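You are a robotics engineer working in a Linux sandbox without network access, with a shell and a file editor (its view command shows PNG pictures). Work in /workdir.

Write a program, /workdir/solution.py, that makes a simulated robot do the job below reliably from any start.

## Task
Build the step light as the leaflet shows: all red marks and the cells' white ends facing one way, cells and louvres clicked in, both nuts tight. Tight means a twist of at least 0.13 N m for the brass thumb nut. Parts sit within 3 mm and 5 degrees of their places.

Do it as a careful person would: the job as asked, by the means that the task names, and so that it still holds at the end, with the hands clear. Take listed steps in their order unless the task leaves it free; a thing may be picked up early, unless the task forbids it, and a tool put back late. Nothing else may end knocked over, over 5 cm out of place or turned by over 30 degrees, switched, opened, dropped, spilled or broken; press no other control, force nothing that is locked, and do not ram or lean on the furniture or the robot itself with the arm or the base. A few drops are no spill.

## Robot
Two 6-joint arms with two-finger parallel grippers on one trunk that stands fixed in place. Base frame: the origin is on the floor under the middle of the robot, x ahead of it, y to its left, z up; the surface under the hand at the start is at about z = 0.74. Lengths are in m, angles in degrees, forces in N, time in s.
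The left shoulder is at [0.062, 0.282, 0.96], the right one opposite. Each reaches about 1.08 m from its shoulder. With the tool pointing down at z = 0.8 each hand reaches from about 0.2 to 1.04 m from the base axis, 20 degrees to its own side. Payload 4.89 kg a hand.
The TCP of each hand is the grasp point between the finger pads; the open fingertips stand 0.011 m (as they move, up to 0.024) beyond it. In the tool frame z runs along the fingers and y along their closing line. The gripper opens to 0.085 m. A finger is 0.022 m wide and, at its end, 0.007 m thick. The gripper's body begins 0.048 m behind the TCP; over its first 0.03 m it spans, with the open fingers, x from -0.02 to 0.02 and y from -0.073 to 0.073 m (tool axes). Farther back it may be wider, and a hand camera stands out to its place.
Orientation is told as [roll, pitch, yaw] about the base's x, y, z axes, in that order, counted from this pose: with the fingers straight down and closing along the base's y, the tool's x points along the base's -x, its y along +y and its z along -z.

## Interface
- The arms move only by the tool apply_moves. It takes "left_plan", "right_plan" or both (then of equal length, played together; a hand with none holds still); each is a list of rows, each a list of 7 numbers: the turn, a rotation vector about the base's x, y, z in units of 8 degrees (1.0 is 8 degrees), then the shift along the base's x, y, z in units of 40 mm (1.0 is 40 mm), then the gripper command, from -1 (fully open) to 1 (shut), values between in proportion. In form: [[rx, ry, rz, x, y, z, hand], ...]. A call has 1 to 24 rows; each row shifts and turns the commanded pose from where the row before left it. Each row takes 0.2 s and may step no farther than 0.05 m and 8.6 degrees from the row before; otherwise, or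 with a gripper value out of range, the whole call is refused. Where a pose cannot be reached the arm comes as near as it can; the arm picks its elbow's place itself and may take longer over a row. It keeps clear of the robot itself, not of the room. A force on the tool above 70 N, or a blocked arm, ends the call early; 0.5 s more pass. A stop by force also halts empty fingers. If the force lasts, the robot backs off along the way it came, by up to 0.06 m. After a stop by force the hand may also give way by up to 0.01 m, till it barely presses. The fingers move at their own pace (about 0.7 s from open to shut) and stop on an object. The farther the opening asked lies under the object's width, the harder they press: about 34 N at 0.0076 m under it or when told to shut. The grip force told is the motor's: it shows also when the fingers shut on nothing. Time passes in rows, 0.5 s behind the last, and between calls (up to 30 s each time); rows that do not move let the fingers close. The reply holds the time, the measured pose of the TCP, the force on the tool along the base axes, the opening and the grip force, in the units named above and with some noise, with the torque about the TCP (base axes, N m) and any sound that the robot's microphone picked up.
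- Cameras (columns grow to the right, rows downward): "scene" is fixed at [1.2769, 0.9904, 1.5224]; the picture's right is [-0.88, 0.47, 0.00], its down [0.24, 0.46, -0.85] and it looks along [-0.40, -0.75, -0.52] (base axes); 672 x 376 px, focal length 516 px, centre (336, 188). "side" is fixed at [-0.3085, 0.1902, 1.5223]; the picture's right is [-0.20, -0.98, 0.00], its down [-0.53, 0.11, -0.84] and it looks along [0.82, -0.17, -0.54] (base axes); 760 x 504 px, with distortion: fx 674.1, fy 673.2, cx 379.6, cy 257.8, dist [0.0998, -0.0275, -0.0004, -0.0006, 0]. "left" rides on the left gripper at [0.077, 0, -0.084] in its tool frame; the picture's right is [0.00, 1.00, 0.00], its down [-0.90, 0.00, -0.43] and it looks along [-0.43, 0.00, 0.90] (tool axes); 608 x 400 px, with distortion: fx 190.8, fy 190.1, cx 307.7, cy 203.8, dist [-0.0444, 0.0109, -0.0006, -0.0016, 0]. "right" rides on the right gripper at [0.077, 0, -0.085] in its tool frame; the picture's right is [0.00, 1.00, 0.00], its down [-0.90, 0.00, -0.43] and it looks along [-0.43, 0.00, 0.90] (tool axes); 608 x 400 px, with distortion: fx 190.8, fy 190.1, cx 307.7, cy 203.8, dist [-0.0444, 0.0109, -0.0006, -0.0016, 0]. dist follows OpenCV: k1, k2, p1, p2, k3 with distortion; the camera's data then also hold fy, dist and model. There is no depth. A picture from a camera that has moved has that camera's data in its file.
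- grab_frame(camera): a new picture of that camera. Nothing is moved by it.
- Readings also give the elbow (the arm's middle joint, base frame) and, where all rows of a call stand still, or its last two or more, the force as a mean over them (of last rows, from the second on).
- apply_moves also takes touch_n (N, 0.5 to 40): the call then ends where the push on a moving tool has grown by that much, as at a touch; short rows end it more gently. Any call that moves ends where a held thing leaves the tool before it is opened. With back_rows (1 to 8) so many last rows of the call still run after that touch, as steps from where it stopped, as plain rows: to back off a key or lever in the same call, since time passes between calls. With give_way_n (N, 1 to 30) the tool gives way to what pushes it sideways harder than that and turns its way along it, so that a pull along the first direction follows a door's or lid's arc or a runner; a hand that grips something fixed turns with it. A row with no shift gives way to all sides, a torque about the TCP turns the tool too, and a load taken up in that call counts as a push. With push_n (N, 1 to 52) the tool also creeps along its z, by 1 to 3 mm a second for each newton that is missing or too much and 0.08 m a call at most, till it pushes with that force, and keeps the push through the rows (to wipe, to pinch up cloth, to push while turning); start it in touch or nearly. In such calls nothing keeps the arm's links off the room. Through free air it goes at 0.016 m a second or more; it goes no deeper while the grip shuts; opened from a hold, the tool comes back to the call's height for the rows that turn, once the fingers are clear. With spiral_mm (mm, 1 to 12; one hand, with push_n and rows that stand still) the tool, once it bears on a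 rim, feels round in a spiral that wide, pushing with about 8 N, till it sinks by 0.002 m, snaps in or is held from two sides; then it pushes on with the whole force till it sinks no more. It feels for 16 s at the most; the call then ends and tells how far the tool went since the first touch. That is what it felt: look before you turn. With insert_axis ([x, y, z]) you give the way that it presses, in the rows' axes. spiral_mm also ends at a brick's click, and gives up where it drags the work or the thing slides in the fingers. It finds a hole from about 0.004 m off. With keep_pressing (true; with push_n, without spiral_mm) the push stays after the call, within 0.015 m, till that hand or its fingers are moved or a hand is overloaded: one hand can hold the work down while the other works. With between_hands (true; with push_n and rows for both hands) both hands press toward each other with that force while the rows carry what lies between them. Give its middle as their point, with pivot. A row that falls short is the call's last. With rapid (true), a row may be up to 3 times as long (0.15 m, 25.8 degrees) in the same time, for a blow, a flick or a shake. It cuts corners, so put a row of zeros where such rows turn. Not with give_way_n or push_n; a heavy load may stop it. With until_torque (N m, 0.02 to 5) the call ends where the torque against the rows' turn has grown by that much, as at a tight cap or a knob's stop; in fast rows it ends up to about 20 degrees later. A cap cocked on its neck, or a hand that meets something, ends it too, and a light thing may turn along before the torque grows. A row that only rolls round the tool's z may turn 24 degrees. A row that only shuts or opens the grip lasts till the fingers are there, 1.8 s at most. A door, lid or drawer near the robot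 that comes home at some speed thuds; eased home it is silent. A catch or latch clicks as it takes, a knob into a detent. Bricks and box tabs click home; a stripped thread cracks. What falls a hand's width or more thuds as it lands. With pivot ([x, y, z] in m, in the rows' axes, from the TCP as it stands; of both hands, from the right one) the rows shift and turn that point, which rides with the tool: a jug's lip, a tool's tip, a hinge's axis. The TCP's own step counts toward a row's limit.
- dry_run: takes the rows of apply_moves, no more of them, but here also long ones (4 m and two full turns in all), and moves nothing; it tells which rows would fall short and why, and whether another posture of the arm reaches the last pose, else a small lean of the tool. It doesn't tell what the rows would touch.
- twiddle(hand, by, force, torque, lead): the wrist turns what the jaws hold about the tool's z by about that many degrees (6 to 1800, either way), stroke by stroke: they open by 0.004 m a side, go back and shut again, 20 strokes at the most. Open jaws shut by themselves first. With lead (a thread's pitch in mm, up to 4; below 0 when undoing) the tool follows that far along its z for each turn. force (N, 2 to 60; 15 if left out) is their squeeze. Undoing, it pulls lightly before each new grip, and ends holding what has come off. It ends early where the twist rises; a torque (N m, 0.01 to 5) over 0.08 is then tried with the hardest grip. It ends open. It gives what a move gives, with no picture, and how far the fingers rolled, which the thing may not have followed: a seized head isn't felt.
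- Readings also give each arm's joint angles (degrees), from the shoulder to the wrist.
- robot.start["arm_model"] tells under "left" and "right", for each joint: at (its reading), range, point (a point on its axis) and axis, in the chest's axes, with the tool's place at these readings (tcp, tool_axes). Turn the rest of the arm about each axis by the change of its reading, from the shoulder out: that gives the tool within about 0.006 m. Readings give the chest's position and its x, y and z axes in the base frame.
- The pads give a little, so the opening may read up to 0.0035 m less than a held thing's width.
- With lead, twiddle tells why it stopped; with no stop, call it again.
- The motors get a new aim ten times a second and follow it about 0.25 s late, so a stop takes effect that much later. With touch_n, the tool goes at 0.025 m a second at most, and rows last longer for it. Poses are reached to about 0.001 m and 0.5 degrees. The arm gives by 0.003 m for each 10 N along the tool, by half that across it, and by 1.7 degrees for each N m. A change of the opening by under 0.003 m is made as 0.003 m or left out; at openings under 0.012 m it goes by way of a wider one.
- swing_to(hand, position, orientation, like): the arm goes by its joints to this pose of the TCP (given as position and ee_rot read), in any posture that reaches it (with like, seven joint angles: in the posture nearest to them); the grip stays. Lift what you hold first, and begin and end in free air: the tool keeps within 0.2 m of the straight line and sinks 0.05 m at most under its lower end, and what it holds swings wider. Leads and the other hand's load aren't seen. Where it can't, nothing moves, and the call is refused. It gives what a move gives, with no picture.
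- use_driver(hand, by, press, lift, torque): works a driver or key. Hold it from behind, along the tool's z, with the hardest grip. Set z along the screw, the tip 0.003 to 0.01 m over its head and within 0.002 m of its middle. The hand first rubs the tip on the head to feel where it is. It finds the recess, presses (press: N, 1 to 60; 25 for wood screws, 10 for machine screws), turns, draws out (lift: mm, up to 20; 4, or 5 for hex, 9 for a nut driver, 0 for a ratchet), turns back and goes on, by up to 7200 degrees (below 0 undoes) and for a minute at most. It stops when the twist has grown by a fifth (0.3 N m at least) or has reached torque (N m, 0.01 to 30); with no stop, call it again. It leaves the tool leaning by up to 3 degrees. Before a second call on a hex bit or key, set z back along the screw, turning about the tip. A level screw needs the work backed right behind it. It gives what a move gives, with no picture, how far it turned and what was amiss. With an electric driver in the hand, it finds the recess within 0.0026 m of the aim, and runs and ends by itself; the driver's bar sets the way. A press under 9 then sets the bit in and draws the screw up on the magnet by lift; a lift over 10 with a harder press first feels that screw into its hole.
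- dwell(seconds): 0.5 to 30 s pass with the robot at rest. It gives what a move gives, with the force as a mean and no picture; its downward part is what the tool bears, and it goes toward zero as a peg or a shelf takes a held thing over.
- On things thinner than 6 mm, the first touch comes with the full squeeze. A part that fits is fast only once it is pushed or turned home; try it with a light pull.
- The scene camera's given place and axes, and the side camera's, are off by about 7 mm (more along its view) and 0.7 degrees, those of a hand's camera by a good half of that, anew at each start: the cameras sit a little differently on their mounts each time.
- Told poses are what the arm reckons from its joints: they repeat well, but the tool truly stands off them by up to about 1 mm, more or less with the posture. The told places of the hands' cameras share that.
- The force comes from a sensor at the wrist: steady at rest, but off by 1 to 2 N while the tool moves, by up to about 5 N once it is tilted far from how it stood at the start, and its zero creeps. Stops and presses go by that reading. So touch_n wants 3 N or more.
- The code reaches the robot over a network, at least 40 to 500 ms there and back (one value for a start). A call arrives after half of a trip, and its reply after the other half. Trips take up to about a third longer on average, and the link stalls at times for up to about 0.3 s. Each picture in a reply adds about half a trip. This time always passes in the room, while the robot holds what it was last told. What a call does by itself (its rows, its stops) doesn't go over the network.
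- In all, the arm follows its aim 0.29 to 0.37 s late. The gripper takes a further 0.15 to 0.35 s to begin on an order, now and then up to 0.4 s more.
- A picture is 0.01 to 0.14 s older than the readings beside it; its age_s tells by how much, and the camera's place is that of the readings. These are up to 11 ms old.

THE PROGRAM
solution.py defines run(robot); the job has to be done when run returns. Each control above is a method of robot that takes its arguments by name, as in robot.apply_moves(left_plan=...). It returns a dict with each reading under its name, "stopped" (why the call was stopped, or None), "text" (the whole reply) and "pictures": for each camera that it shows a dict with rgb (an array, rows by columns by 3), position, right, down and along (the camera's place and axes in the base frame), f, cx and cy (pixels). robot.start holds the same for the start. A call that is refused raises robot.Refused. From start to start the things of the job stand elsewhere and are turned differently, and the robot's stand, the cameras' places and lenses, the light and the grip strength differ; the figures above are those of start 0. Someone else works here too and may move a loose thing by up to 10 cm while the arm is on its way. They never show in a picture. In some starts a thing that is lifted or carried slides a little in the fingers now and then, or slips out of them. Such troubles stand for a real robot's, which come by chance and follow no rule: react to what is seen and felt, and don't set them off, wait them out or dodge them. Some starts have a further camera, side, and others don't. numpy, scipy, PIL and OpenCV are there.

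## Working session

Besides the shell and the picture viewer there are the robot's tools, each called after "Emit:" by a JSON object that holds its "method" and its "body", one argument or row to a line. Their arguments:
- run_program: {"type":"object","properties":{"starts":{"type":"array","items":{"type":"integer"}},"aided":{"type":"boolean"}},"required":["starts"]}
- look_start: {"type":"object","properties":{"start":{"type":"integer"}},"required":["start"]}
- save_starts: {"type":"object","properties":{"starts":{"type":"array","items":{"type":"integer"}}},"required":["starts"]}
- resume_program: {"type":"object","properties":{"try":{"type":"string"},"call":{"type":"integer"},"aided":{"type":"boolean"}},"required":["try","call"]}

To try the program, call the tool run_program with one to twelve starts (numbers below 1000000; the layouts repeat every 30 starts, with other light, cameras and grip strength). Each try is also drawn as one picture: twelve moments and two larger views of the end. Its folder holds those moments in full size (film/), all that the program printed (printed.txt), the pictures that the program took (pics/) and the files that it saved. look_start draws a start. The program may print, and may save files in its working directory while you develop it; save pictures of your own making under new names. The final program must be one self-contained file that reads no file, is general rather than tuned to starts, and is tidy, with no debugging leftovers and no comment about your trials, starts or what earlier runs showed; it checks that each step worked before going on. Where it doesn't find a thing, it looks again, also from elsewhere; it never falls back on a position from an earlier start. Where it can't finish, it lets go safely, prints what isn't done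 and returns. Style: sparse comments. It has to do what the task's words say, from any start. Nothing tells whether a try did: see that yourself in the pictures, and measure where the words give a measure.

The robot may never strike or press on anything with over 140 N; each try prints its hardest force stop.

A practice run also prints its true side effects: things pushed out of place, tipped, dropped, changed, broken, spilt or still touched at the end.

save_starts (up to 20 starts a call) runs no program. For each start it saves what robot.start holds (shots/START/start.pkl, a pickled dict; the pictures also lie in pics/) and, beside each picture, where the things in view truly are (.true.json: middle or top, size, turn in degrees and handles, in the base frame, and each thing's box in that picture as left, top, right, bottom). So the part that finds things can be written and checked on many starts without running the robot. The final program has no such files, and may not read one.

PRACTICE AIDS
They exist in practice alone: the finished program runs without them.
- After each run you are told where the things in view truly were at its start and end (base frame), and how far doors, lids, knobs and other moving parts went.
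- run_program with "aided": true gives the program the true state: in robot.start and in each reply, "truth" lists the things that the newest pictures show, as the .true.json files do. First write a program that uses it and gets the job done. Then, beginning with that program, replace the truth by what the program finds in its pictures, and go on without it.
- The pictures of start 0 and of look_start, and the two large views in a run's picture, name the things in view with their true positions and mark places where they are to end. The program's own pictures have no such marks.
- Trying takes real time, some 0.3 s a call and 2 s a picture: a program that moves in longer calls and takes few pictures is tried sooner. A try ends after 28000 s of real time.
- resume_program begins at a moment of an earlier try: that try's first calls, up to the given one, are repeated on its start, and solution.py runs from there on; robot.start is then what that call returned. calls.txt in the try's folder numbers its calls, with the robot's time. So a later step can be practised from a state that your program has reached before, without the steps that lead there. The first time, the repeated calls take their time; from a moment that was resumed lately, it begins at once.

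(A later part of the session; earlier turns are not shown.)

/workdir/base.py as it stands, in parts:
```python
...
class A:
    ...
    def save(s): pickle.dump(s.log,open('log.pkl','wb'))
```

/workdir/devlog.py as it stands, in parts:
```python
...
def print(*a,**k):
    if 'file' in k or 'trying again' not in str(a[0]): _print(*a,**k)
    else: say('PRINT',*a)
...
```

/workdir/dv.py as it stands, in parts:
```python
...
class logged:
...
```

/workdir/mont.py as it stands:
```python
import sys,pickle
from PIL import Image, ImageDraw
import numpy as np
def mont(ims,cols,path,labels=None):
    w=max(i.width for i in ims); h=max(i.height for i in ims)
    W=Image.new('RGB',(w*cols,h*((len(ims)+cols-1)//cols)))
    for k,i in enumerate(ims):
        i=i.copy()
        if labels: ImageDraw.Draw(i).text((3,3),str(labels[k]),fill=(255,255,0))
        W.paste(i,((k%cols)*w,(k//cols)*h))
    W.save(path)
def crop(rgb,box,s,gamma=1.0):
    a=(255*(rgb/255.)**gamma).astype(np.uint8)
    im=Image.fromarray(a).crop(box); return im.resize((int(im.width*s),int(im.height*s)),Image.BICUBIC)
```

Emit:
{"method": "run_program", "body": {
  "starts": [106,107,108,109,110,111,112,113,114,115]
}}

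```text
start 106: the program ran to its end; ended at 1162 s after 391 calls; force stops 0; side effects: none; picture: runs/025_start106/film.png
truly, at the start (base frame, m): step light housing middle [0.714, 0.152, 0.769], turned -51.0 degrees; green lamp board middle [0.875, 0.292, 0.751], turned -106.0 degrees; white reflector middle [0.944, 0.272, 0.755], turned -106.0 degrees; blue lens middle [1.013, 0.251, 0.753], turned -106.0 degrees; step light cover middle [0.839, -0.001, 0.757], turned 49.0 degrees; green cell middle [0.599, -0.004, 0.753], turned -131.0 degrees; green cell middle [0.631, -0.031, 0.753], turned -131.0 degrees; green cell middle [0.663, -0.059, 0.753], turned -131.0 degrees; brass thumb nut middle [0.696, 0.018, 0.746], turned -7.0 degrees; brass thumb nut middle [0.624, -0.179, 0.746], turned 115.0 degrees; black louvre middle [0.928, -0.039, 0.745], turned -2.0 degrees; black louvre middle [0.744, -0.123, 0.745], turned -151.0 degrees; black louvre middle [0.627, -0.317, 0.745], turned -177.0 degrees; black louvre middle [0.683, -0.227, 0.745], turned 77.0 degrees; cell rest middle [0.63, -0.031, 0.746], turned -131.0 degrees; parts rest middle [0.944, 0.272, 0.745], turned -106.0 degrees
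truly, at the end (base frame, m): step light housing middle [0.712, 0.152, 0.769], turned -50.0 degrees; green lamp board middle [0.712, 0.153, 0.765], turned 130.0 degrees; white reflector middle [0.713, 0.152, 0.772], turned 130.0 degrees; blue lens middle [0.712, 0.153, 0.78], turned 130.0 degrees; step light cover middle [0.711, 0.152, 0.775], turned -50.0 degrees; green cell middle [0.676, 0.196, 0.756], turned -51.0 degrees; green cell middle [0.712, 0.152, 0.756], turned -50.0 degrees; green cell middle [0.749, 0.108, 0.755], turned -50.0 degrees; brass thumb nut middle [0.648, 0.23, 0.794], turned -113.0 degrees; brass thumb nut middle [0.777, 0.075, 0.794], turned 44.0 degrees; black louvre middle [0.746, 0.111, 0.793], turned -49.0 degrees; black louvre middle [0.677, 0.194, 0.793], turned -49.0 degrees; black louvre middle [0.7, 0.166, 0.793], turned -50.0 degrees; black louvre middle [0.723, 0.139, 0.793], turned -50.0 degrees
The step light is built.

start 107: the program ran to its end; ended at 996 s after 389 calls; force stops 0; side effects: none; picture: runs/025_start107/film.png
truly, at the start (base frame, m): step light housing middle [0.648, 0.128, 0.769], turned -86.0 degrees; green lamp board middle [0.855, 0.341, 0.751], turned -156.0 degrees; white reflector middle [0.884, 0.275, 0.755], turned -156.0 degrees; blue lens middle [0.913, 0.209, 0.753], turned -156.0 degrees; step light cover middle [0.861, -0.018, 0.757], turned -66.0 degrees; green cell middle [0.639, -0.123, 0.753], turned -134.0 degrees; green cell middle [0.67, -0.152, 0.753], turned -134.0 degrees; green cell middle [0.7, -0.181, 0.753], turned -134.0 degrees; brass thumb nut middle [0.675, -0.319, 0.746], turned 48.0 degrees; brass thumb nut middle [0.468, -0.164,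 0.746], turned -107.0 degrees; black louvre middle [0.586, -0.02, 0.745], turned -38.0 degrees; black louvre middle [0.723, -0.051, 0.745], turned 66.0 degrees; black louvre middle [0.548, -0.123, 0.745], turned -155.0 degrees; black louvre middle [0.529, 0.0, 0.745], turned 158.0 degrees; cell rest middle [0.669, -0.151, 0.746], turned -134.0 degrees; parts rest middle [0.884, 0.275, 0.745], turned -156.0 degrees
truly, at the end (base frame, m): step light housing middle [0.648, 0.128, 0.769], turned -86.0 degrees; green lamp board middle [0.648, 0.128, 0.765], turned 94.0 degrees; white reflector middle [0.648, 0.128, 0.772], turned 94.0 degrees; blue lens middle [0.648, 0.128, 0.78], turned 95.0 degrees; step light cover middle [0.649, 0.128, 0.775], turned -86.0 degrees; green cell middle [0.644, 0.184, 0.756], turned -86.0 degrees; green cell middle [0.648, 0.128, 0.755], turned -86.0 degrees; green cell middle [0.652, 0.071, 0.755], turned -86.0 degrees; brass thumb nut middle [0.64, 0.228, 0.794], turned 126.0 degrees; brass thumb nut middle [0.656, 0.027, 0.794], turned -57.0 degrees; black louvre middle [0.653, 0.075, 0.793], turned -86.0 degrees; black louvre middle [0.647, 0.146, 0.793], turned -85.0 degrees; black louvre middle [0.645, 0.182, 0.793], turned -86.0 degrees; black louvre middle [0.65, 0.11, 0.793], turned -86.0 degrees
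The step light is built.

start 108: the program ran to its end; ended at 1120 s after 403 calls; force stops 0; side effects: none; picture: runs/025_start108/film.png
truly, at the start (base frame, m): step light housing middle [0.698, 0.086, 0.769], turned -126.0 degrees; green lamp board middle [0.862, 0.28, 0.751], turned -125.0 degrees; white reflector middle [0.921, 0.239, 0.755], turned -125.0 degrees; blue lens middle [0.98, 0.198, 0.753], turned -125.0 degrees; step light cover middle [0.896, -0.082, 0.757], turned 58.0 degrees; green cell middle [0.561, -0.018, 0.753], turned -129.0 degrees; green cell middle [0.593, -0.044, 0.753], turned -129.0 degrees; green cell middle [0.626, -0.071, 0.753], turned -129.0 degrees; brass thumb nut middle [0.74, -0.111, 0.746], turned -57.0 degrees; brass thumb nut middle [0.482, -0.078, 0.746], turned 141.0 degrees; black louvre middle [0.752, -0.014, 0.745], turned -115.0 degrees; black louvre middle [0.669, -0.133, 0.745], turned -96.0 degrees; black louvre middle [0.647, -0.248, 0.745], turned 115.0 degrees; black louvre middle [0.537, -0.185, 0.745], turned 114.0 degrees; cell rest middle [0.593, -0.044, 0.746], turned -129.0 degrees; parts rest middle [0.921, 0.239, 0.745], turned -125.0 degrees
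truly, at the end (base frame, m): step light housing middle [0.699, 0.086, 0.769], turned -126.0 degrees; green lamp board middle [0.698, 0.087, 0.765], turned -126.0 degrees; white reflector middle [0.699, 0.086, 0.772], turned -126.0 degrees; blue lens middle [0.699, 0.086, 0.78], turned -126.0 degrees; step light cover middle [0.699, 0.085, 0.775], turned -126.0 degrees; green cell middle [0.732, 0.132, 0.755], turned -126.0 degrees; green cell middle [0.699, 0.086, 0.756], turned -126.0 degrees; green cell middle [0.665, 0.04, 0.755], turned -126.0 degrees; brass thumb nut middle [0.757, 0.168, 0.794], turned 24.0 degrees; brass thumb nut middle [0.64, 0.004, 0.794], turned -151.0 degrees; black louvre middle [0.73, 0.129, 0.793], turned -126.0 degrees; black louvre middle [0.667, 0.041, 0.793], turned -126.0 degrees; black louvre middle [0.709, 0.099, 0.793], turned -125.0 degrees; black louvre middle [0.688, 0.07, 0.793], turned -126.0 degrees
The step light is built.

start 109: the program ran to its end; ended at 1164 s after 407 calls; force stops 0; side effects: none; picture: runs/025_start109/film.png
truly, at the start (base frame, m): step light housing middle [0.748, 0.035, 0.769], turned 52.0 degrees; green lamp board middle [0.849, 0.314, 0.751], turned -112.0 degrees; white reflector middle [0.916, 0.287, 0.755], turned -112.0 degrees; blue lens middle [0.983, 0.261, 0.753], turned -112.0 degrees; step light cover middle [0.857, -0.013, 0.757], turned -145.0 degrees; green cell middle [0.625, -0.088, 0.753], turned -142.0 degrees; green cell middle [0.651, -0.121, 0.753], turned -142.0 degrees; green cell middle [0.677, -0.154, 0.753], turned -142.0 degrees; brass thumb nut middle [0.725, 0.152, 0.746], turned 119.0 degrees; brass thumb nut middle [0.738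, -0.168, 0.746], turned -141.0 degrees; black louvre middle [0.544, -0.227, 0.745], turned -46.0 degrees; black louvre middle [0.743, -0.262, 0.745], turned -139.0 degrees; black louvre middle [0.847, -0.178, 0.745], turned 120.0 degrees; black louvre middle [0.773, -0.339, 0.745], turned 35.0 degrees; cell rest middle [0.65, -0.12, 0.746], turned -142.0 degrees; step light leaflet middle [1.051, -0.186, 0.873], turned -131.0 degrees
truly, at the end (base frame, m): step light housing middle [0.746, 0.036, 0.769], turned 52.0 degrees; green lamp board middle [0.746, 0.036, 0.765], turned -128.0 degrees; white reflector middle [0.746, 0.035, 0.772], turned -128.0 degrees; blue lens middle [0.746, 0.036, 0.78], turned -128.0 degrees; step light cover middle [0.745, 0.036, 0.775], turned 52.0 degrees; green cell middle [0.711, -0.009, 0.755], turned 52.0 degrees; green cell middle [0.781, 0.081, 0.756], turned 52.0 degrees; green cell middle [0.746, 0.036, 0.755], turned 51.0 degrees; brass thumb nut middle [0.683, -0.043, 0.794], turned 122.0 degrees; brass thumb nut middle [0.809, 0.115, 0.794], turned 22.0 degrees; black louvre middle [0.734, 0.022, 0.793], turned 52.0 degrees; black louvre middle [0.779, 0.078, 0.793], turned 52.0 degrees; black louvre middle [0.757, 0.05, 0.793], turned 52.0 degrees; black louvre middle [0.712, -0.007, 0.793], turned 51.0 degrees
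The step light is built.

start 110: the program ran to its end; ended at 1175 s after 451 calls; force stops 0; side effects: none; picture: runs/025_start110/film.png
truly, at the start (base frame, m): step light housing middle [0.712, 0.03, 0.769], turned -44.0 degrees; green lamp board middle [0.889, 0.292, 0.751], turned -113.0 degrees; white reflector middle [0.955, 0.264, 0.755], turned -113.0 degrees; blue lens middle [1.021, 0.236, 0.753], turned -113.0 degrees; step light cover middle [0.974, -0.059, 0.757], turned -129.0 degrees; green cell middle [0.621, -0.006, 0.753], turned -134.0 degrees; green cell middle [0.652, -0.035, 0.753], turned -134.0 degrees; green cell middle [0.682, -0.065, 0.753], turned -134.0 degrees; brass thumb nut middle [0.839, -0.287, 0.746], turned 144.0 degrees; brass thumb nut middle [0.786, -0.301, 0.746], turned -139.0 degrees; black louvre middle [0.697, -0.18, 0.745], turned -172.0 degrees; black louvre middle [0.782, 0.079, 0.745], turned 136.0 degrees; black louvre middle [0.613, -0.19, 0.745], turned -87.0 degrees; black louvre middle [0.502, -0.053, 0.745], turned -18.0 degrees; cell rest middle [0.651, -0.035, 0.746], turned -134.0 degrees; parts rest middle [0.955, 0.264, 0.745], turned -113.0 degrees
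truly, at the end (base frame, m): step light housing middle [0.714, 0.029, 0.769], turned -44.0 degrees; green lamp board middle [0.715, 0.029, 0.765], turned 136.0 degrees; white reflector middle [0.714, 0.03, 0.772], turned 136.0 degrees; blue lens middle [0.714, 0.03, 0.78], turned 136.0 degrees; step light cover middle [0.714, 0.03, 0.775], turned -44.0 degrees; green cell middle [0.673, 0.069, 0.755], turned -43.0 degrees; green cell middle [0.755, -0.01, 0.755], turned -44.0 degrees; green cell middle [0.714, 0.029, 0.756], turned -44.0 degrees; brass thumb nut middle [0.787, -0.04, 0.794], turned 78.0 degrees; brass thumb nut middle [0.641, 0.099, 0.794], turned 163.0 degrees; black louvre middle [0.675, 0.067, 0.793], turned -44.0 degrees; black louvre middle [0.753, -0.008, 0.793], turned -44.0 degrees; black louvre middle [0.727, 0.017, 0.793], turned -44.0 degrees; black louvre middle [0.701, 0.042, 0.793], turned -44.0 degrees
The step light is built.

start 111: the program ran to its end; ended at 999 s after 369 calls; force stops 0; side effects: none; picture: runs/025_start111/film.png
truly, at the start (base frame, m): step light housing middle [0.692, 0.273, 0.769], turned -54.0 degrees; green lamp board middle [0.886, 0.453, 0.751], turned -170.0 degrees; white reflector middle [0.899, 0.382, 0.755], turned -170.0 degrees; blue lens middle [0.911, 0.311, 0.753], turned -170.0 degrees; step light cover middle [1.013, 0.145, 0.757], turned -142.0 degrees; green cell middle [0.627, -0.031, 0.753], turned -112.0 degrees; green cell middle [0.666, -0.047, 0.753], turned -112.0 degrees; green cell middle [0.705, -0.062, 0.753], turned -112.0 degrees; brass thumb nut middle [0.476, 0.082, 0.746], turned 8.0 degrees; brass thumb nut middle [0.549, 0.053,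 0.746], turned 68.0 degrees; black louvre middle [0.787, 0.109, 0.745], turned -22.0 degrees; black louvre middle [0.496, 0.006, 0.745], turned -41.0 degrees; black louvre middle [0.598, 0.228, 0.745], turned -126.0 degrees; black louvre middle [0.664, 0.109, 0.745], turned -164.0 degrees; cell rest middle [0.665, -0.046, 0.746], turned -112.0 degrees; parts rest middle [0.899, 0.382, 0.745], turned -170.0 degrees
truly, at the end (base frame, m): step light housing middle [0.692, 0.273, 0.769], turned -54.0 degrees; green lamp board middle [0.692, 0.274, 0.765], turned 126.0 degrees; white reflector middle [0.692, 0.273, 0.772], turned 126.0 degrees; blue lens middle [0.692, 0.274, 0.78], turned 126.0 degrees; step light cover middle [0.692, 0.273, 0.775], turned -54.0 degrees; green cell middle [0.725, 0.227, 0.755], turned -54.0 degrees; green cell middle [0.692, 0.273, 0.755], turned -54.0 degrees; green cell middle [0.658, 0.319, 0.755], turned -54.0 degrees; brass thumb nut middle [0.632, 0.355, 0.794], turned -30.0 degrees; brass thumb nut middle [0.751, 0.192, 0.794], turned 30.0 degrees; black louvre middle [0.702, 0.259, 0.793], turned -54.0 degrees; black louvre middle [0.66, 0.317, 0.793], turned -53.0 degrees; black louvre middle [0.724, 0.23, 0.793], turned -53.0 degrees; black louvre middle [0.681, 0.288, 0.793], turned -54.0 degrees
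The step light is built.

start 112: the program ran to its end; ended at 1069 s after 390 calls; force stops 0; side effects: none; picture: runs/025_start112/film.png
truly, at the start (base frame, m): step light housing middle [0.527, 0.037, 0.769], turned 73.0 degrees; green lamp board middle [0.946, 0.296, 0.751], turned -145.0 degrees; white reflector middle [0.988, 0.237, 0.755], turned -145.0 degrees; blue lens middle [1.029, 0.178, 0.753], turned -145.0 degrees; step light cover middle [0.768, 0.058, 0.757], turned -132.0 degrees; green cell middle [0.601, -0.099, 0.753], turned -117.0 degrees; green cell middle [0.638, -0.118, 0.753], turned -117.0 degrees; green cell middle [0.675, -0.137, 0.753], turned -117.0 degrees; brass thumb nut middle [0.496, -0.162, 0.746], turned -177.0 degrees; brass thumb nut middle [0.835, 0.01, 0.746], turned -111.0 degrees; black louvre middle [0.634, -0.257, 0.745], turned 140.0 degrees; black louvre middle [0.814, -0.071, 0.745], turned 161.0 degrees; black louvre middle [0.524, -0.216, 0.745], turned 108.0 degrees; black louvre middle [0.802, -0.159, 0.745], turned -126.0 degrees; cell rest middle [0.637, -0.117, 0.746], turned -117.0 degrees; parts rest middle [0.988, 0.237, 0.745], turned -145.0 degrees
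truly, at the end (base frame, m): step light housing middle [0.524, 0.037, 0.769], turned 73.0 degrees; green lamp board middle [0.524, 0.037, 0.765], turned 73.0 degrees; white reflector middle [0.524, 0.037, 0.772], turned 73.0 degrees; blue lens middle [0.524, 0.037, 0.78], turned 73.0 degrees; step light cover middle [0.524, 0.037, 0.775], turned 73.0 degrees; green cell middle [0.507, -0.018, 0.755], turned 72.0 degrees; green cell middle [0.541, 0.091, 0.755], turned 73.0 degrees; green cell middle [0.524, 0.037, 0.755], turned 73.0 degrees; brass thumb nut middle [0.494, -0.06, 0.794], turned -147.0 degrees; brass thumb nut middle [0.554, 0.133, 0.794], turned -83.0 degrees; black louvre middle [0.508, -0.015, 0.793], turned 73.0 degrees; black louvre middle [0.529, 0.054, 0.793], turned 73.0 degrees; black louvre middle [0.518, 0.02, 0.793], turned 73.0 degrees; black louvre middle [0.539, 0.088, 0.793], turned 73.0 degrees
The step light is built.

start 113: the program ran to its end; ended at 1079 s after 365 calls; force stops 0; side effects: none; picture: runs/025_start113/film.png
truly, at the start (base frame, m): step light housing middle [0.746, 0.044, 0.769], turned -139.0 degrees; green lamp board middle [0.915, 0.331, 0.751], turned -141.0 degrees; white reflector middle [0.96, 0.275, 0.755], turned -141.0 degrees; blue lens middle [1.005, 0.219, 0.753], turned -141.0 degrees; step light cover middle [0.868, -0.057, 0.757], turned -109.0 degrees; green cell middle [0.708, -0.131, 0.753], turned -149.0 degrees; green cell middle [0.73, -0.167, 0.753], turned -149.0 degrees; green cell middle [0.751, -0.203, 0.753], turned -149.0 degrees; brass thumb nut middle [0.587, -0.135, 0.746], turned 122.0 degrees; brass thumb nut middle [0.653, 0.049, 0.746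], turned 38.0 degrees; black louvre middle [0.503, -0.105, 0.745], turned -81.0 degrees; black louvre middle [0.579, -0.298, 0.745], turned 68.0 degrees; black louvre middle [0.691, -0.269, 0.745], turned -50.0 degrees; black louvre middle [0.61, -0.063, 0.745], turned -105.0 degrees; cell rest middle [0.729, -0.166, 0.746], turned -149.0 degrees; parts rest middle [0.96, 0.275, 0.745], turned -141.0 degrees
truly, at the end (base frame, m): step light housing middle [0.745, 0.043, 0.769], turned -139.0 degrees; green lamp board middle [0.745, 0.043, 0.765], turned -139.0 degrees; white reflector middle [0.745, 0.043, 0.772], turned -139.0 degrees; blue lens middle [0.745, 0.043, 0.78], turned -139.0 degrees; step light cover middle [0.744, 0.043, 0.775], turned -139.0 degrees; green cell middle [0.788, 0.081, 0.755], turned -139.0 degrees; green cell middle [0.745, 0.043, 0.756], turned -139.0 degrees; green cell middle [0.702, 0.006, 0.755], turned -139.0 degrees; brass thumb nut middle [0.821, 0.11, 0.794], turned 176.0 degrees; brass thumb nut middle [0.669, -0.023, 0.794], turned 128.0 degrees; black louvre middle [0.758, 0.055, 0.793], turned -138.0 degrees; black louvre middle [0.731, 0.031, 0.793], turned -139.0 degrees; black louvre middle [0.704, 0.007, 0.793], turned -139.0 degrees; black louvre middle [0.785, 0.078, 0.793], turned -139.0 degrees
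The step light is built.

start 114: the program ran to its end; ended at 1108 s after 412 calls; force stops 0; side effects: none; picture: runs/025_start114/film.png
truly, at the start (base frame, m): step light housing middle [0.534, 0.121, 0.769], turned 39.0 degrees; green lamp board middle [0.863, 0.32, 0.751], turned -110.0 degrees; white reflector middle [0.93, 0.295, 0.755], turned -110.0 degrees; blue lens middle [0.998, 0.27, 0.753], turned -110.0 degrees; step light cover middle [0.828, -0.001, 0.757], turned -144.0 degrees; green cell middle [0.624, -0.091, 0.753], turned -152.0 degrees; green cell middle [0.644, -0.128, 0.753], turned -152.0 degrees; green cell middle [0.664, -0.166, 0.753], turned -152.0 degrees; brass thumb nut middle [0.876, -0.1, 0.746], turned 122.0 degrees; brass thumb nut middle [0.487, -0.048, 0.746], turned 102.0 degrees; black louvre middle [0.678, -0.273, 0.745], turned -175.0 degrees; black louvre middle [1.005, 0.047, 0.745], turned -76.0 degrees; black louvre middle [0.789, -0.186, 0.745], turned -91.0 degrees; black louvre middle [0.698, 0.076, 0.745], turned -51.0 degrees; cell rest middle [0.644, -0.128, 0.746], turned -152.0 degrees; step light leaflet middle [0.984, -0.281, 0.873], turned -137.0 degrees
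truly, at the end (base frame, m): step light housing middle [0.531, 0.119, 0.769], turned 38.0 degrees; green lamp board middle [0.532, 0.119, 0.765], turned -142.0 degrees; white reflector middle [0.531, 0.119, 0.772], turned -142.0 degrees; blue lens middle [0.531, 0.119, 0.78], turned -142.0 degrees; step light cover middle [0.53, 0.119, 0.775], turned 38.0 degrees; green cell middle [0.576, 0.154, 0.755], turned 39.0 degrees; green cell middle [0.531, 0.119, 0.755], turned 38.0 degrees; green cell middle [0.487, 0.084, 0.755], turned 38.0 degrees; brass thumb nut middle [0.611, 0.182, 0.794], turned 142.0 degrees; brass thumb nut middle [0.452, 0.056, 0.794], turned 152.0 degrees; black louvre middle [0.544, 0.13, 0.793], turned 38.0 degrees; black louvre middle [0.573, 0.153, 0.793], turned 38.0 degrees; black louvre middle [0.516, 0.108, 0.793], turned 39.0 degrees; black louvre middle [0.488, 0.086, 0.793], turned 38.0 degrees
The step light is built.

start 115: the program ran to its end; ended at 1055 s after 405 calls; force stops 0; side effects: none; picture: runs/025_start115/film.png
truly, at the start (base frame, m): step light housing middle [0.731, 0.145, 0.769], turned -35.0 degrees; green lamp board middle [0.853, 0.277, 0.751], turned -109.0 degrees; white reflector middle [0.921, 0.254, 0.755], turned -109.0 degrees; blue lens middle [0.99, 0.23, 0.753], turned -109.0 degrees; step light cover middle [0.816, -0.015, 0.757], turned -138.0 degrees; green cell middle [0.62, 0.096, 0.753], turned -144.0 degrees; green cell middle [0.645, 0.062, 0.753], turned -144.0 degrees; green cell middle [0.67, 0.028, 0.753], turned -144.0 degrees; brass thumb nut middle [0.639, -0.052, 0.746], turned 74.0 degrees; brass thumb nut middle [0.512, -0.192, 0.746],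 turned 84.0 degrees; black louvre middle [0.837, -0.14, 0.745], turned -91.0 degrees; black louvre middle [0.755, -0.346, 0.745], turned 60.0 degrees; black louvre middle [0.601, -0.191, 0.745], turned -72.0 degrees; black louvre middle [0.669, -0.296, 0.745], turned -116.0 degrees; parts rest middle [0.921, 0.254, 0.745], turned -109.0 degrees; cell rest middle [0.644, 0.062, 0.746], turned -144.0 degrees
truly, at the end (base frame, m): step light housing middle [0.732, 0.143, 0.769], turned -35.0 degrees; green lamp board middle [0.731, 0.143, 0.765], turned 145.0 degrees; white reflector middle [0.732, 0.143, 0.772], turned 145.0 degrees; blue lens middle [0.732, 0.143, 0.78], turned 145.0 degrees; step light cover middle [0.732, 0.144, 0.775], turned -35.0 degrees; green cell middle [0.685, 0.176, 0.755], turned -35.0 degrees; green cell middle [0.732, 0.143, 0.755], turned -34.0 degrees; green cell middle [0.778, 0.111, 0.755], turned -35.0 degrees; brass thumb nut middle [0.649, 0.201, 0.794], turned 53.0 degrees; brass thumb nut middle [0.815, 0.085, 0.794], turned 60.0 degrees; black louvre middle [0.746, 0.134, 0.793], turned -35.0 degrees; black louvre middle [0.717, 0.154, 0.793], turned -35.0 degrees; black louvre middle [0.687, 0.175, 0.793], turned -35.0 degrees; black louvre middle [0.776, 0.113, 0.793], turned -35.0 degrees
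The step light is built.
```

```bash
cd /workdir; cp -r src tmp/src_025; python3 stats.py 025 500; grep -h -o "heard:[^|]*" runs/025_*/trace.txt | sort | uniq -c; grep -h MAXRSS runs/025_*/trace.txt | tr '\n' ' '; sort -k2 -n tmp/mem.txt | tail -1; ls runs/025_start106 runs/025_start106/film
```

```text
025_start106 t=1162.2 The step light is built. | celx3 boa ref slide len cov lou!4 lou lou!5 loux2 relay lou!4 lou nut!10 nutx2
025_start107 t=995.9 The step light is built. | celx3 boa ref len cov lou lou!4 lou lou!4 lou relay lou!4 lou nutx2
025_start108 t=1119.6 The step light is built. | celx3 boa <137:reflector has slipped out of fingers> ref slide len cov lou <252:louvre has slipped out of fingers> lou <286:louvre is no longer under hand> loux2 nutx2
025_start109 t=1163.7 The step light is built. | celx3 boa ref slide len <187:cover is not where it was> relay cov loux4 nut <367:nut has slipped out of fingers> nut
025_start110 t=1175.0 The step light is built. | celx3 boa ref slide len cov lou!4 lou lou!4 lou <273:louvre has slipped out of fingers> lou relay lou <352:nut has slipped out of fingers> nut <391:fingers did not get nut> nut!8 <417:nut has slid in fingers> nut
025_start111 t=999.4 The step light is built. | celx3 boa ref len relay cov <207:louvre is no longer under hand> lou lou!3 loux3 nutx2
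025_start112 t=1068.9 The step light is built. | celx3 boa ref slide len cov lou!3 lou lou!3 lou lou!5 loux2 nutx2
025_start113 t=1078.9 The step light is built. | celx3 boa ref len cov loux4 nut nut!9 nut
025_start114 t=1107.6 The step light is built. | celx3 boa ref slide len cov loux2 relay lou!4 lou relay lou nut!10 nutx2
025_start115 t=1055.2 The step light is built. | celx3 boa ref slide len cov loux3 relay <308:louvre has slid in fingers> lou nut!10 nutx2
     54 heard: snap
     16 heard: snap 
[391] MAXRSS 273 cpu 24 [389] MAXRSS 271 cpu 23 [403] MAXRSS 275 cpu 32 [407] MAXRSS 274 cpu 29 [451] MAXRSS 271 cpu 32 [369] MAXRSS 270 cpu 26 [390] MAXRSS 271 cpu 24 [365] MAXRSS 271 cpu 22 [412] MAXRSS 271 cpu 25 [405] MAXRSS 274 cpu 24 00:03:57 2314 1670 19 15 4 3 228 15 4 3 234 15 4 3 223 15 4 3 225 15 4 3 245 15 4 3 228 15 4 3 236 15 4 3 237 15 4 3 242 15 4 3 243 
runs/025_start106:
calls.txt
film
film.png
fits.pkl
log.pkl
pics
printed.txt
solution.py
trace.txt

runs/025_start106/film:
00_0s.png
01_38s.png
02_80s.png
03_123s.png
04_178s.png
05_254s.png
06_357s.png
07_510s.png
08_699s.png
09_876s.png
10_1033s.png
11_1162s.png
```

View /workdir/runs/025_start106/film.png

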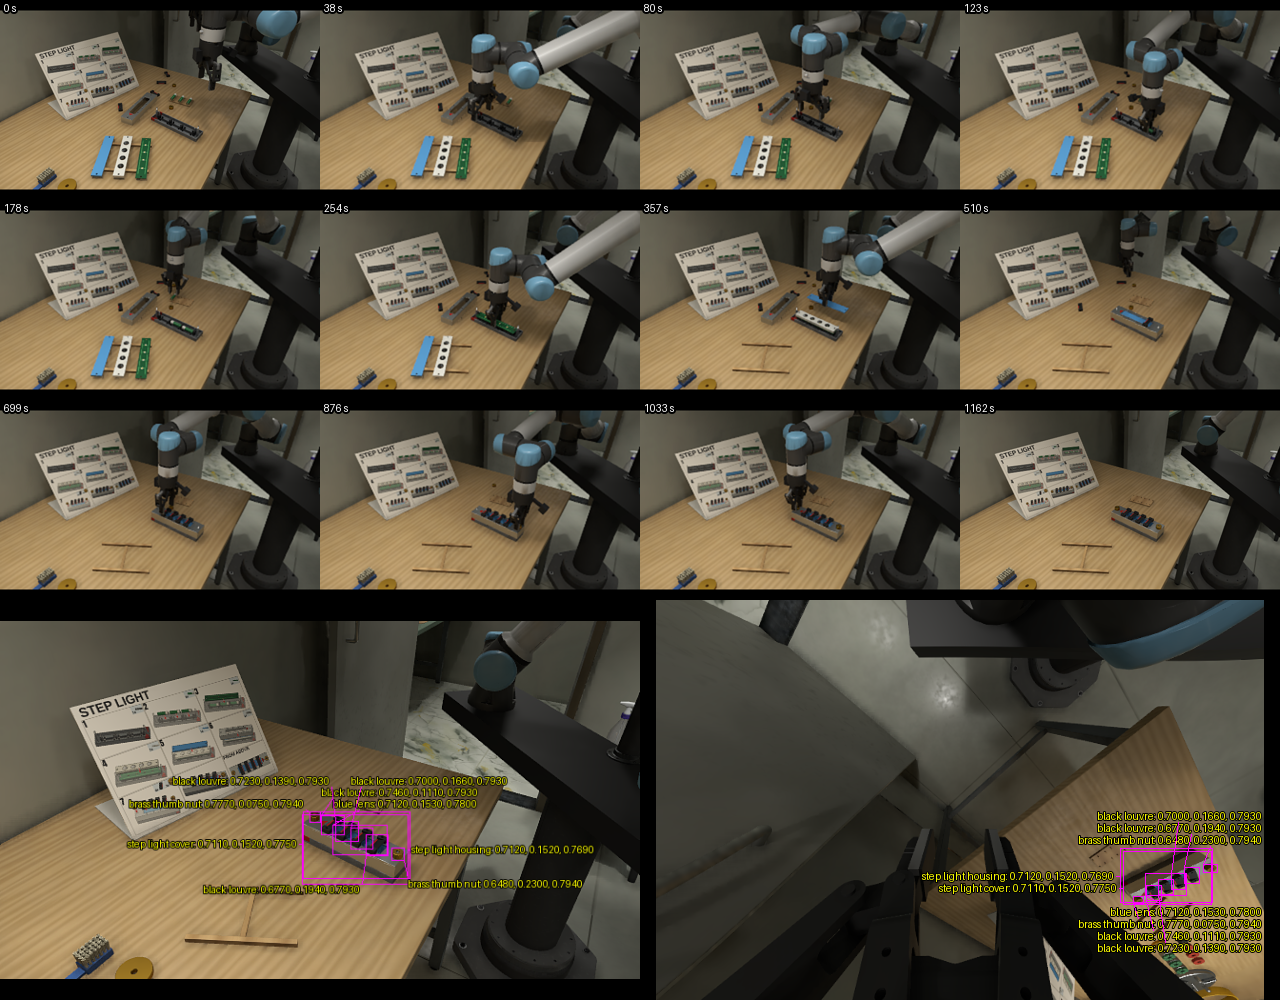

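```bash
cd /workdir && cat tmp/v1.py; grep -n -E "PICK (board|refl|lens)" -A8 runs/025_start107/trace.txt | grep -E "PICK|frame" | cut -c1-120; ls tmp/*.png *.png 2>/dev/null | head -30
```

```text
import sys; sys.path.insert(0,'/workdir')
from dv import *
run=sys.argv[1]; ids=[int(a) for a in sys.argv[2:]]
S=logged(run)
mont([crop(S[i].raw,(0,0,608,400),1.3,0.8) for i in ids],2,'tmp/a.png',ids)
174:[105] PICK board[859.16 342.59 750.    23.77   0.     0.  ] left cost 4.5 hold [ 0.    0.   17.83  0.    0.    0.  ]
177-[108]     frame left # 33
181-[111]     frame left # 34
212:[127] PICK reflector[887.93 276.19 750.    23.78   0.     0.  ] left cost 0.6 hold [ 0.    0.   18.83  0.    0.    0
214-[129]     frame left # 38
218-[132]     frame left # 39
250:[147] PICK lens[913.44 209.63 750.    23.68   0.     0.  ] left cost 0.8 hold [ 0.    0.   20.33  0.    0.    0.  ] 
252-[149]     frame left # 43
256-[152]     frame left # 44
tmp/a.png
tmp/b.png
tmp/c.png
```

```bash
cd /workdir && python3 - <<'EOF'
import sys; sys.path.insert(0,'/workdir')
from dv import *
from PIL import Image
S=logged('025_start107')
a=[Image.fromarray(S[i].raw).crop((100,40,508,330)).resize((714,508),Image.LANCZOS) for i in (33,43)]
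f=Image.open('runs/025_start106/film/11_1162s.png'); print(f.size)
w,h=f.size
l=f.crop((int(.09*w),int(.1*h),int(.46*w),int(.62*h))); l=l.resize((1000,int(1000*l.size[1]/l.size[0])),Image.LANCZOS)
o=Image.new('RGB',(1428,508+l.size[1])); o.paste(a[0],(0,0)); o.paste(a[1],(714,0)); o.paste(l,(0,508)); o.save('tmp/a.png')
EOF
```

```text
(640, 400)
```

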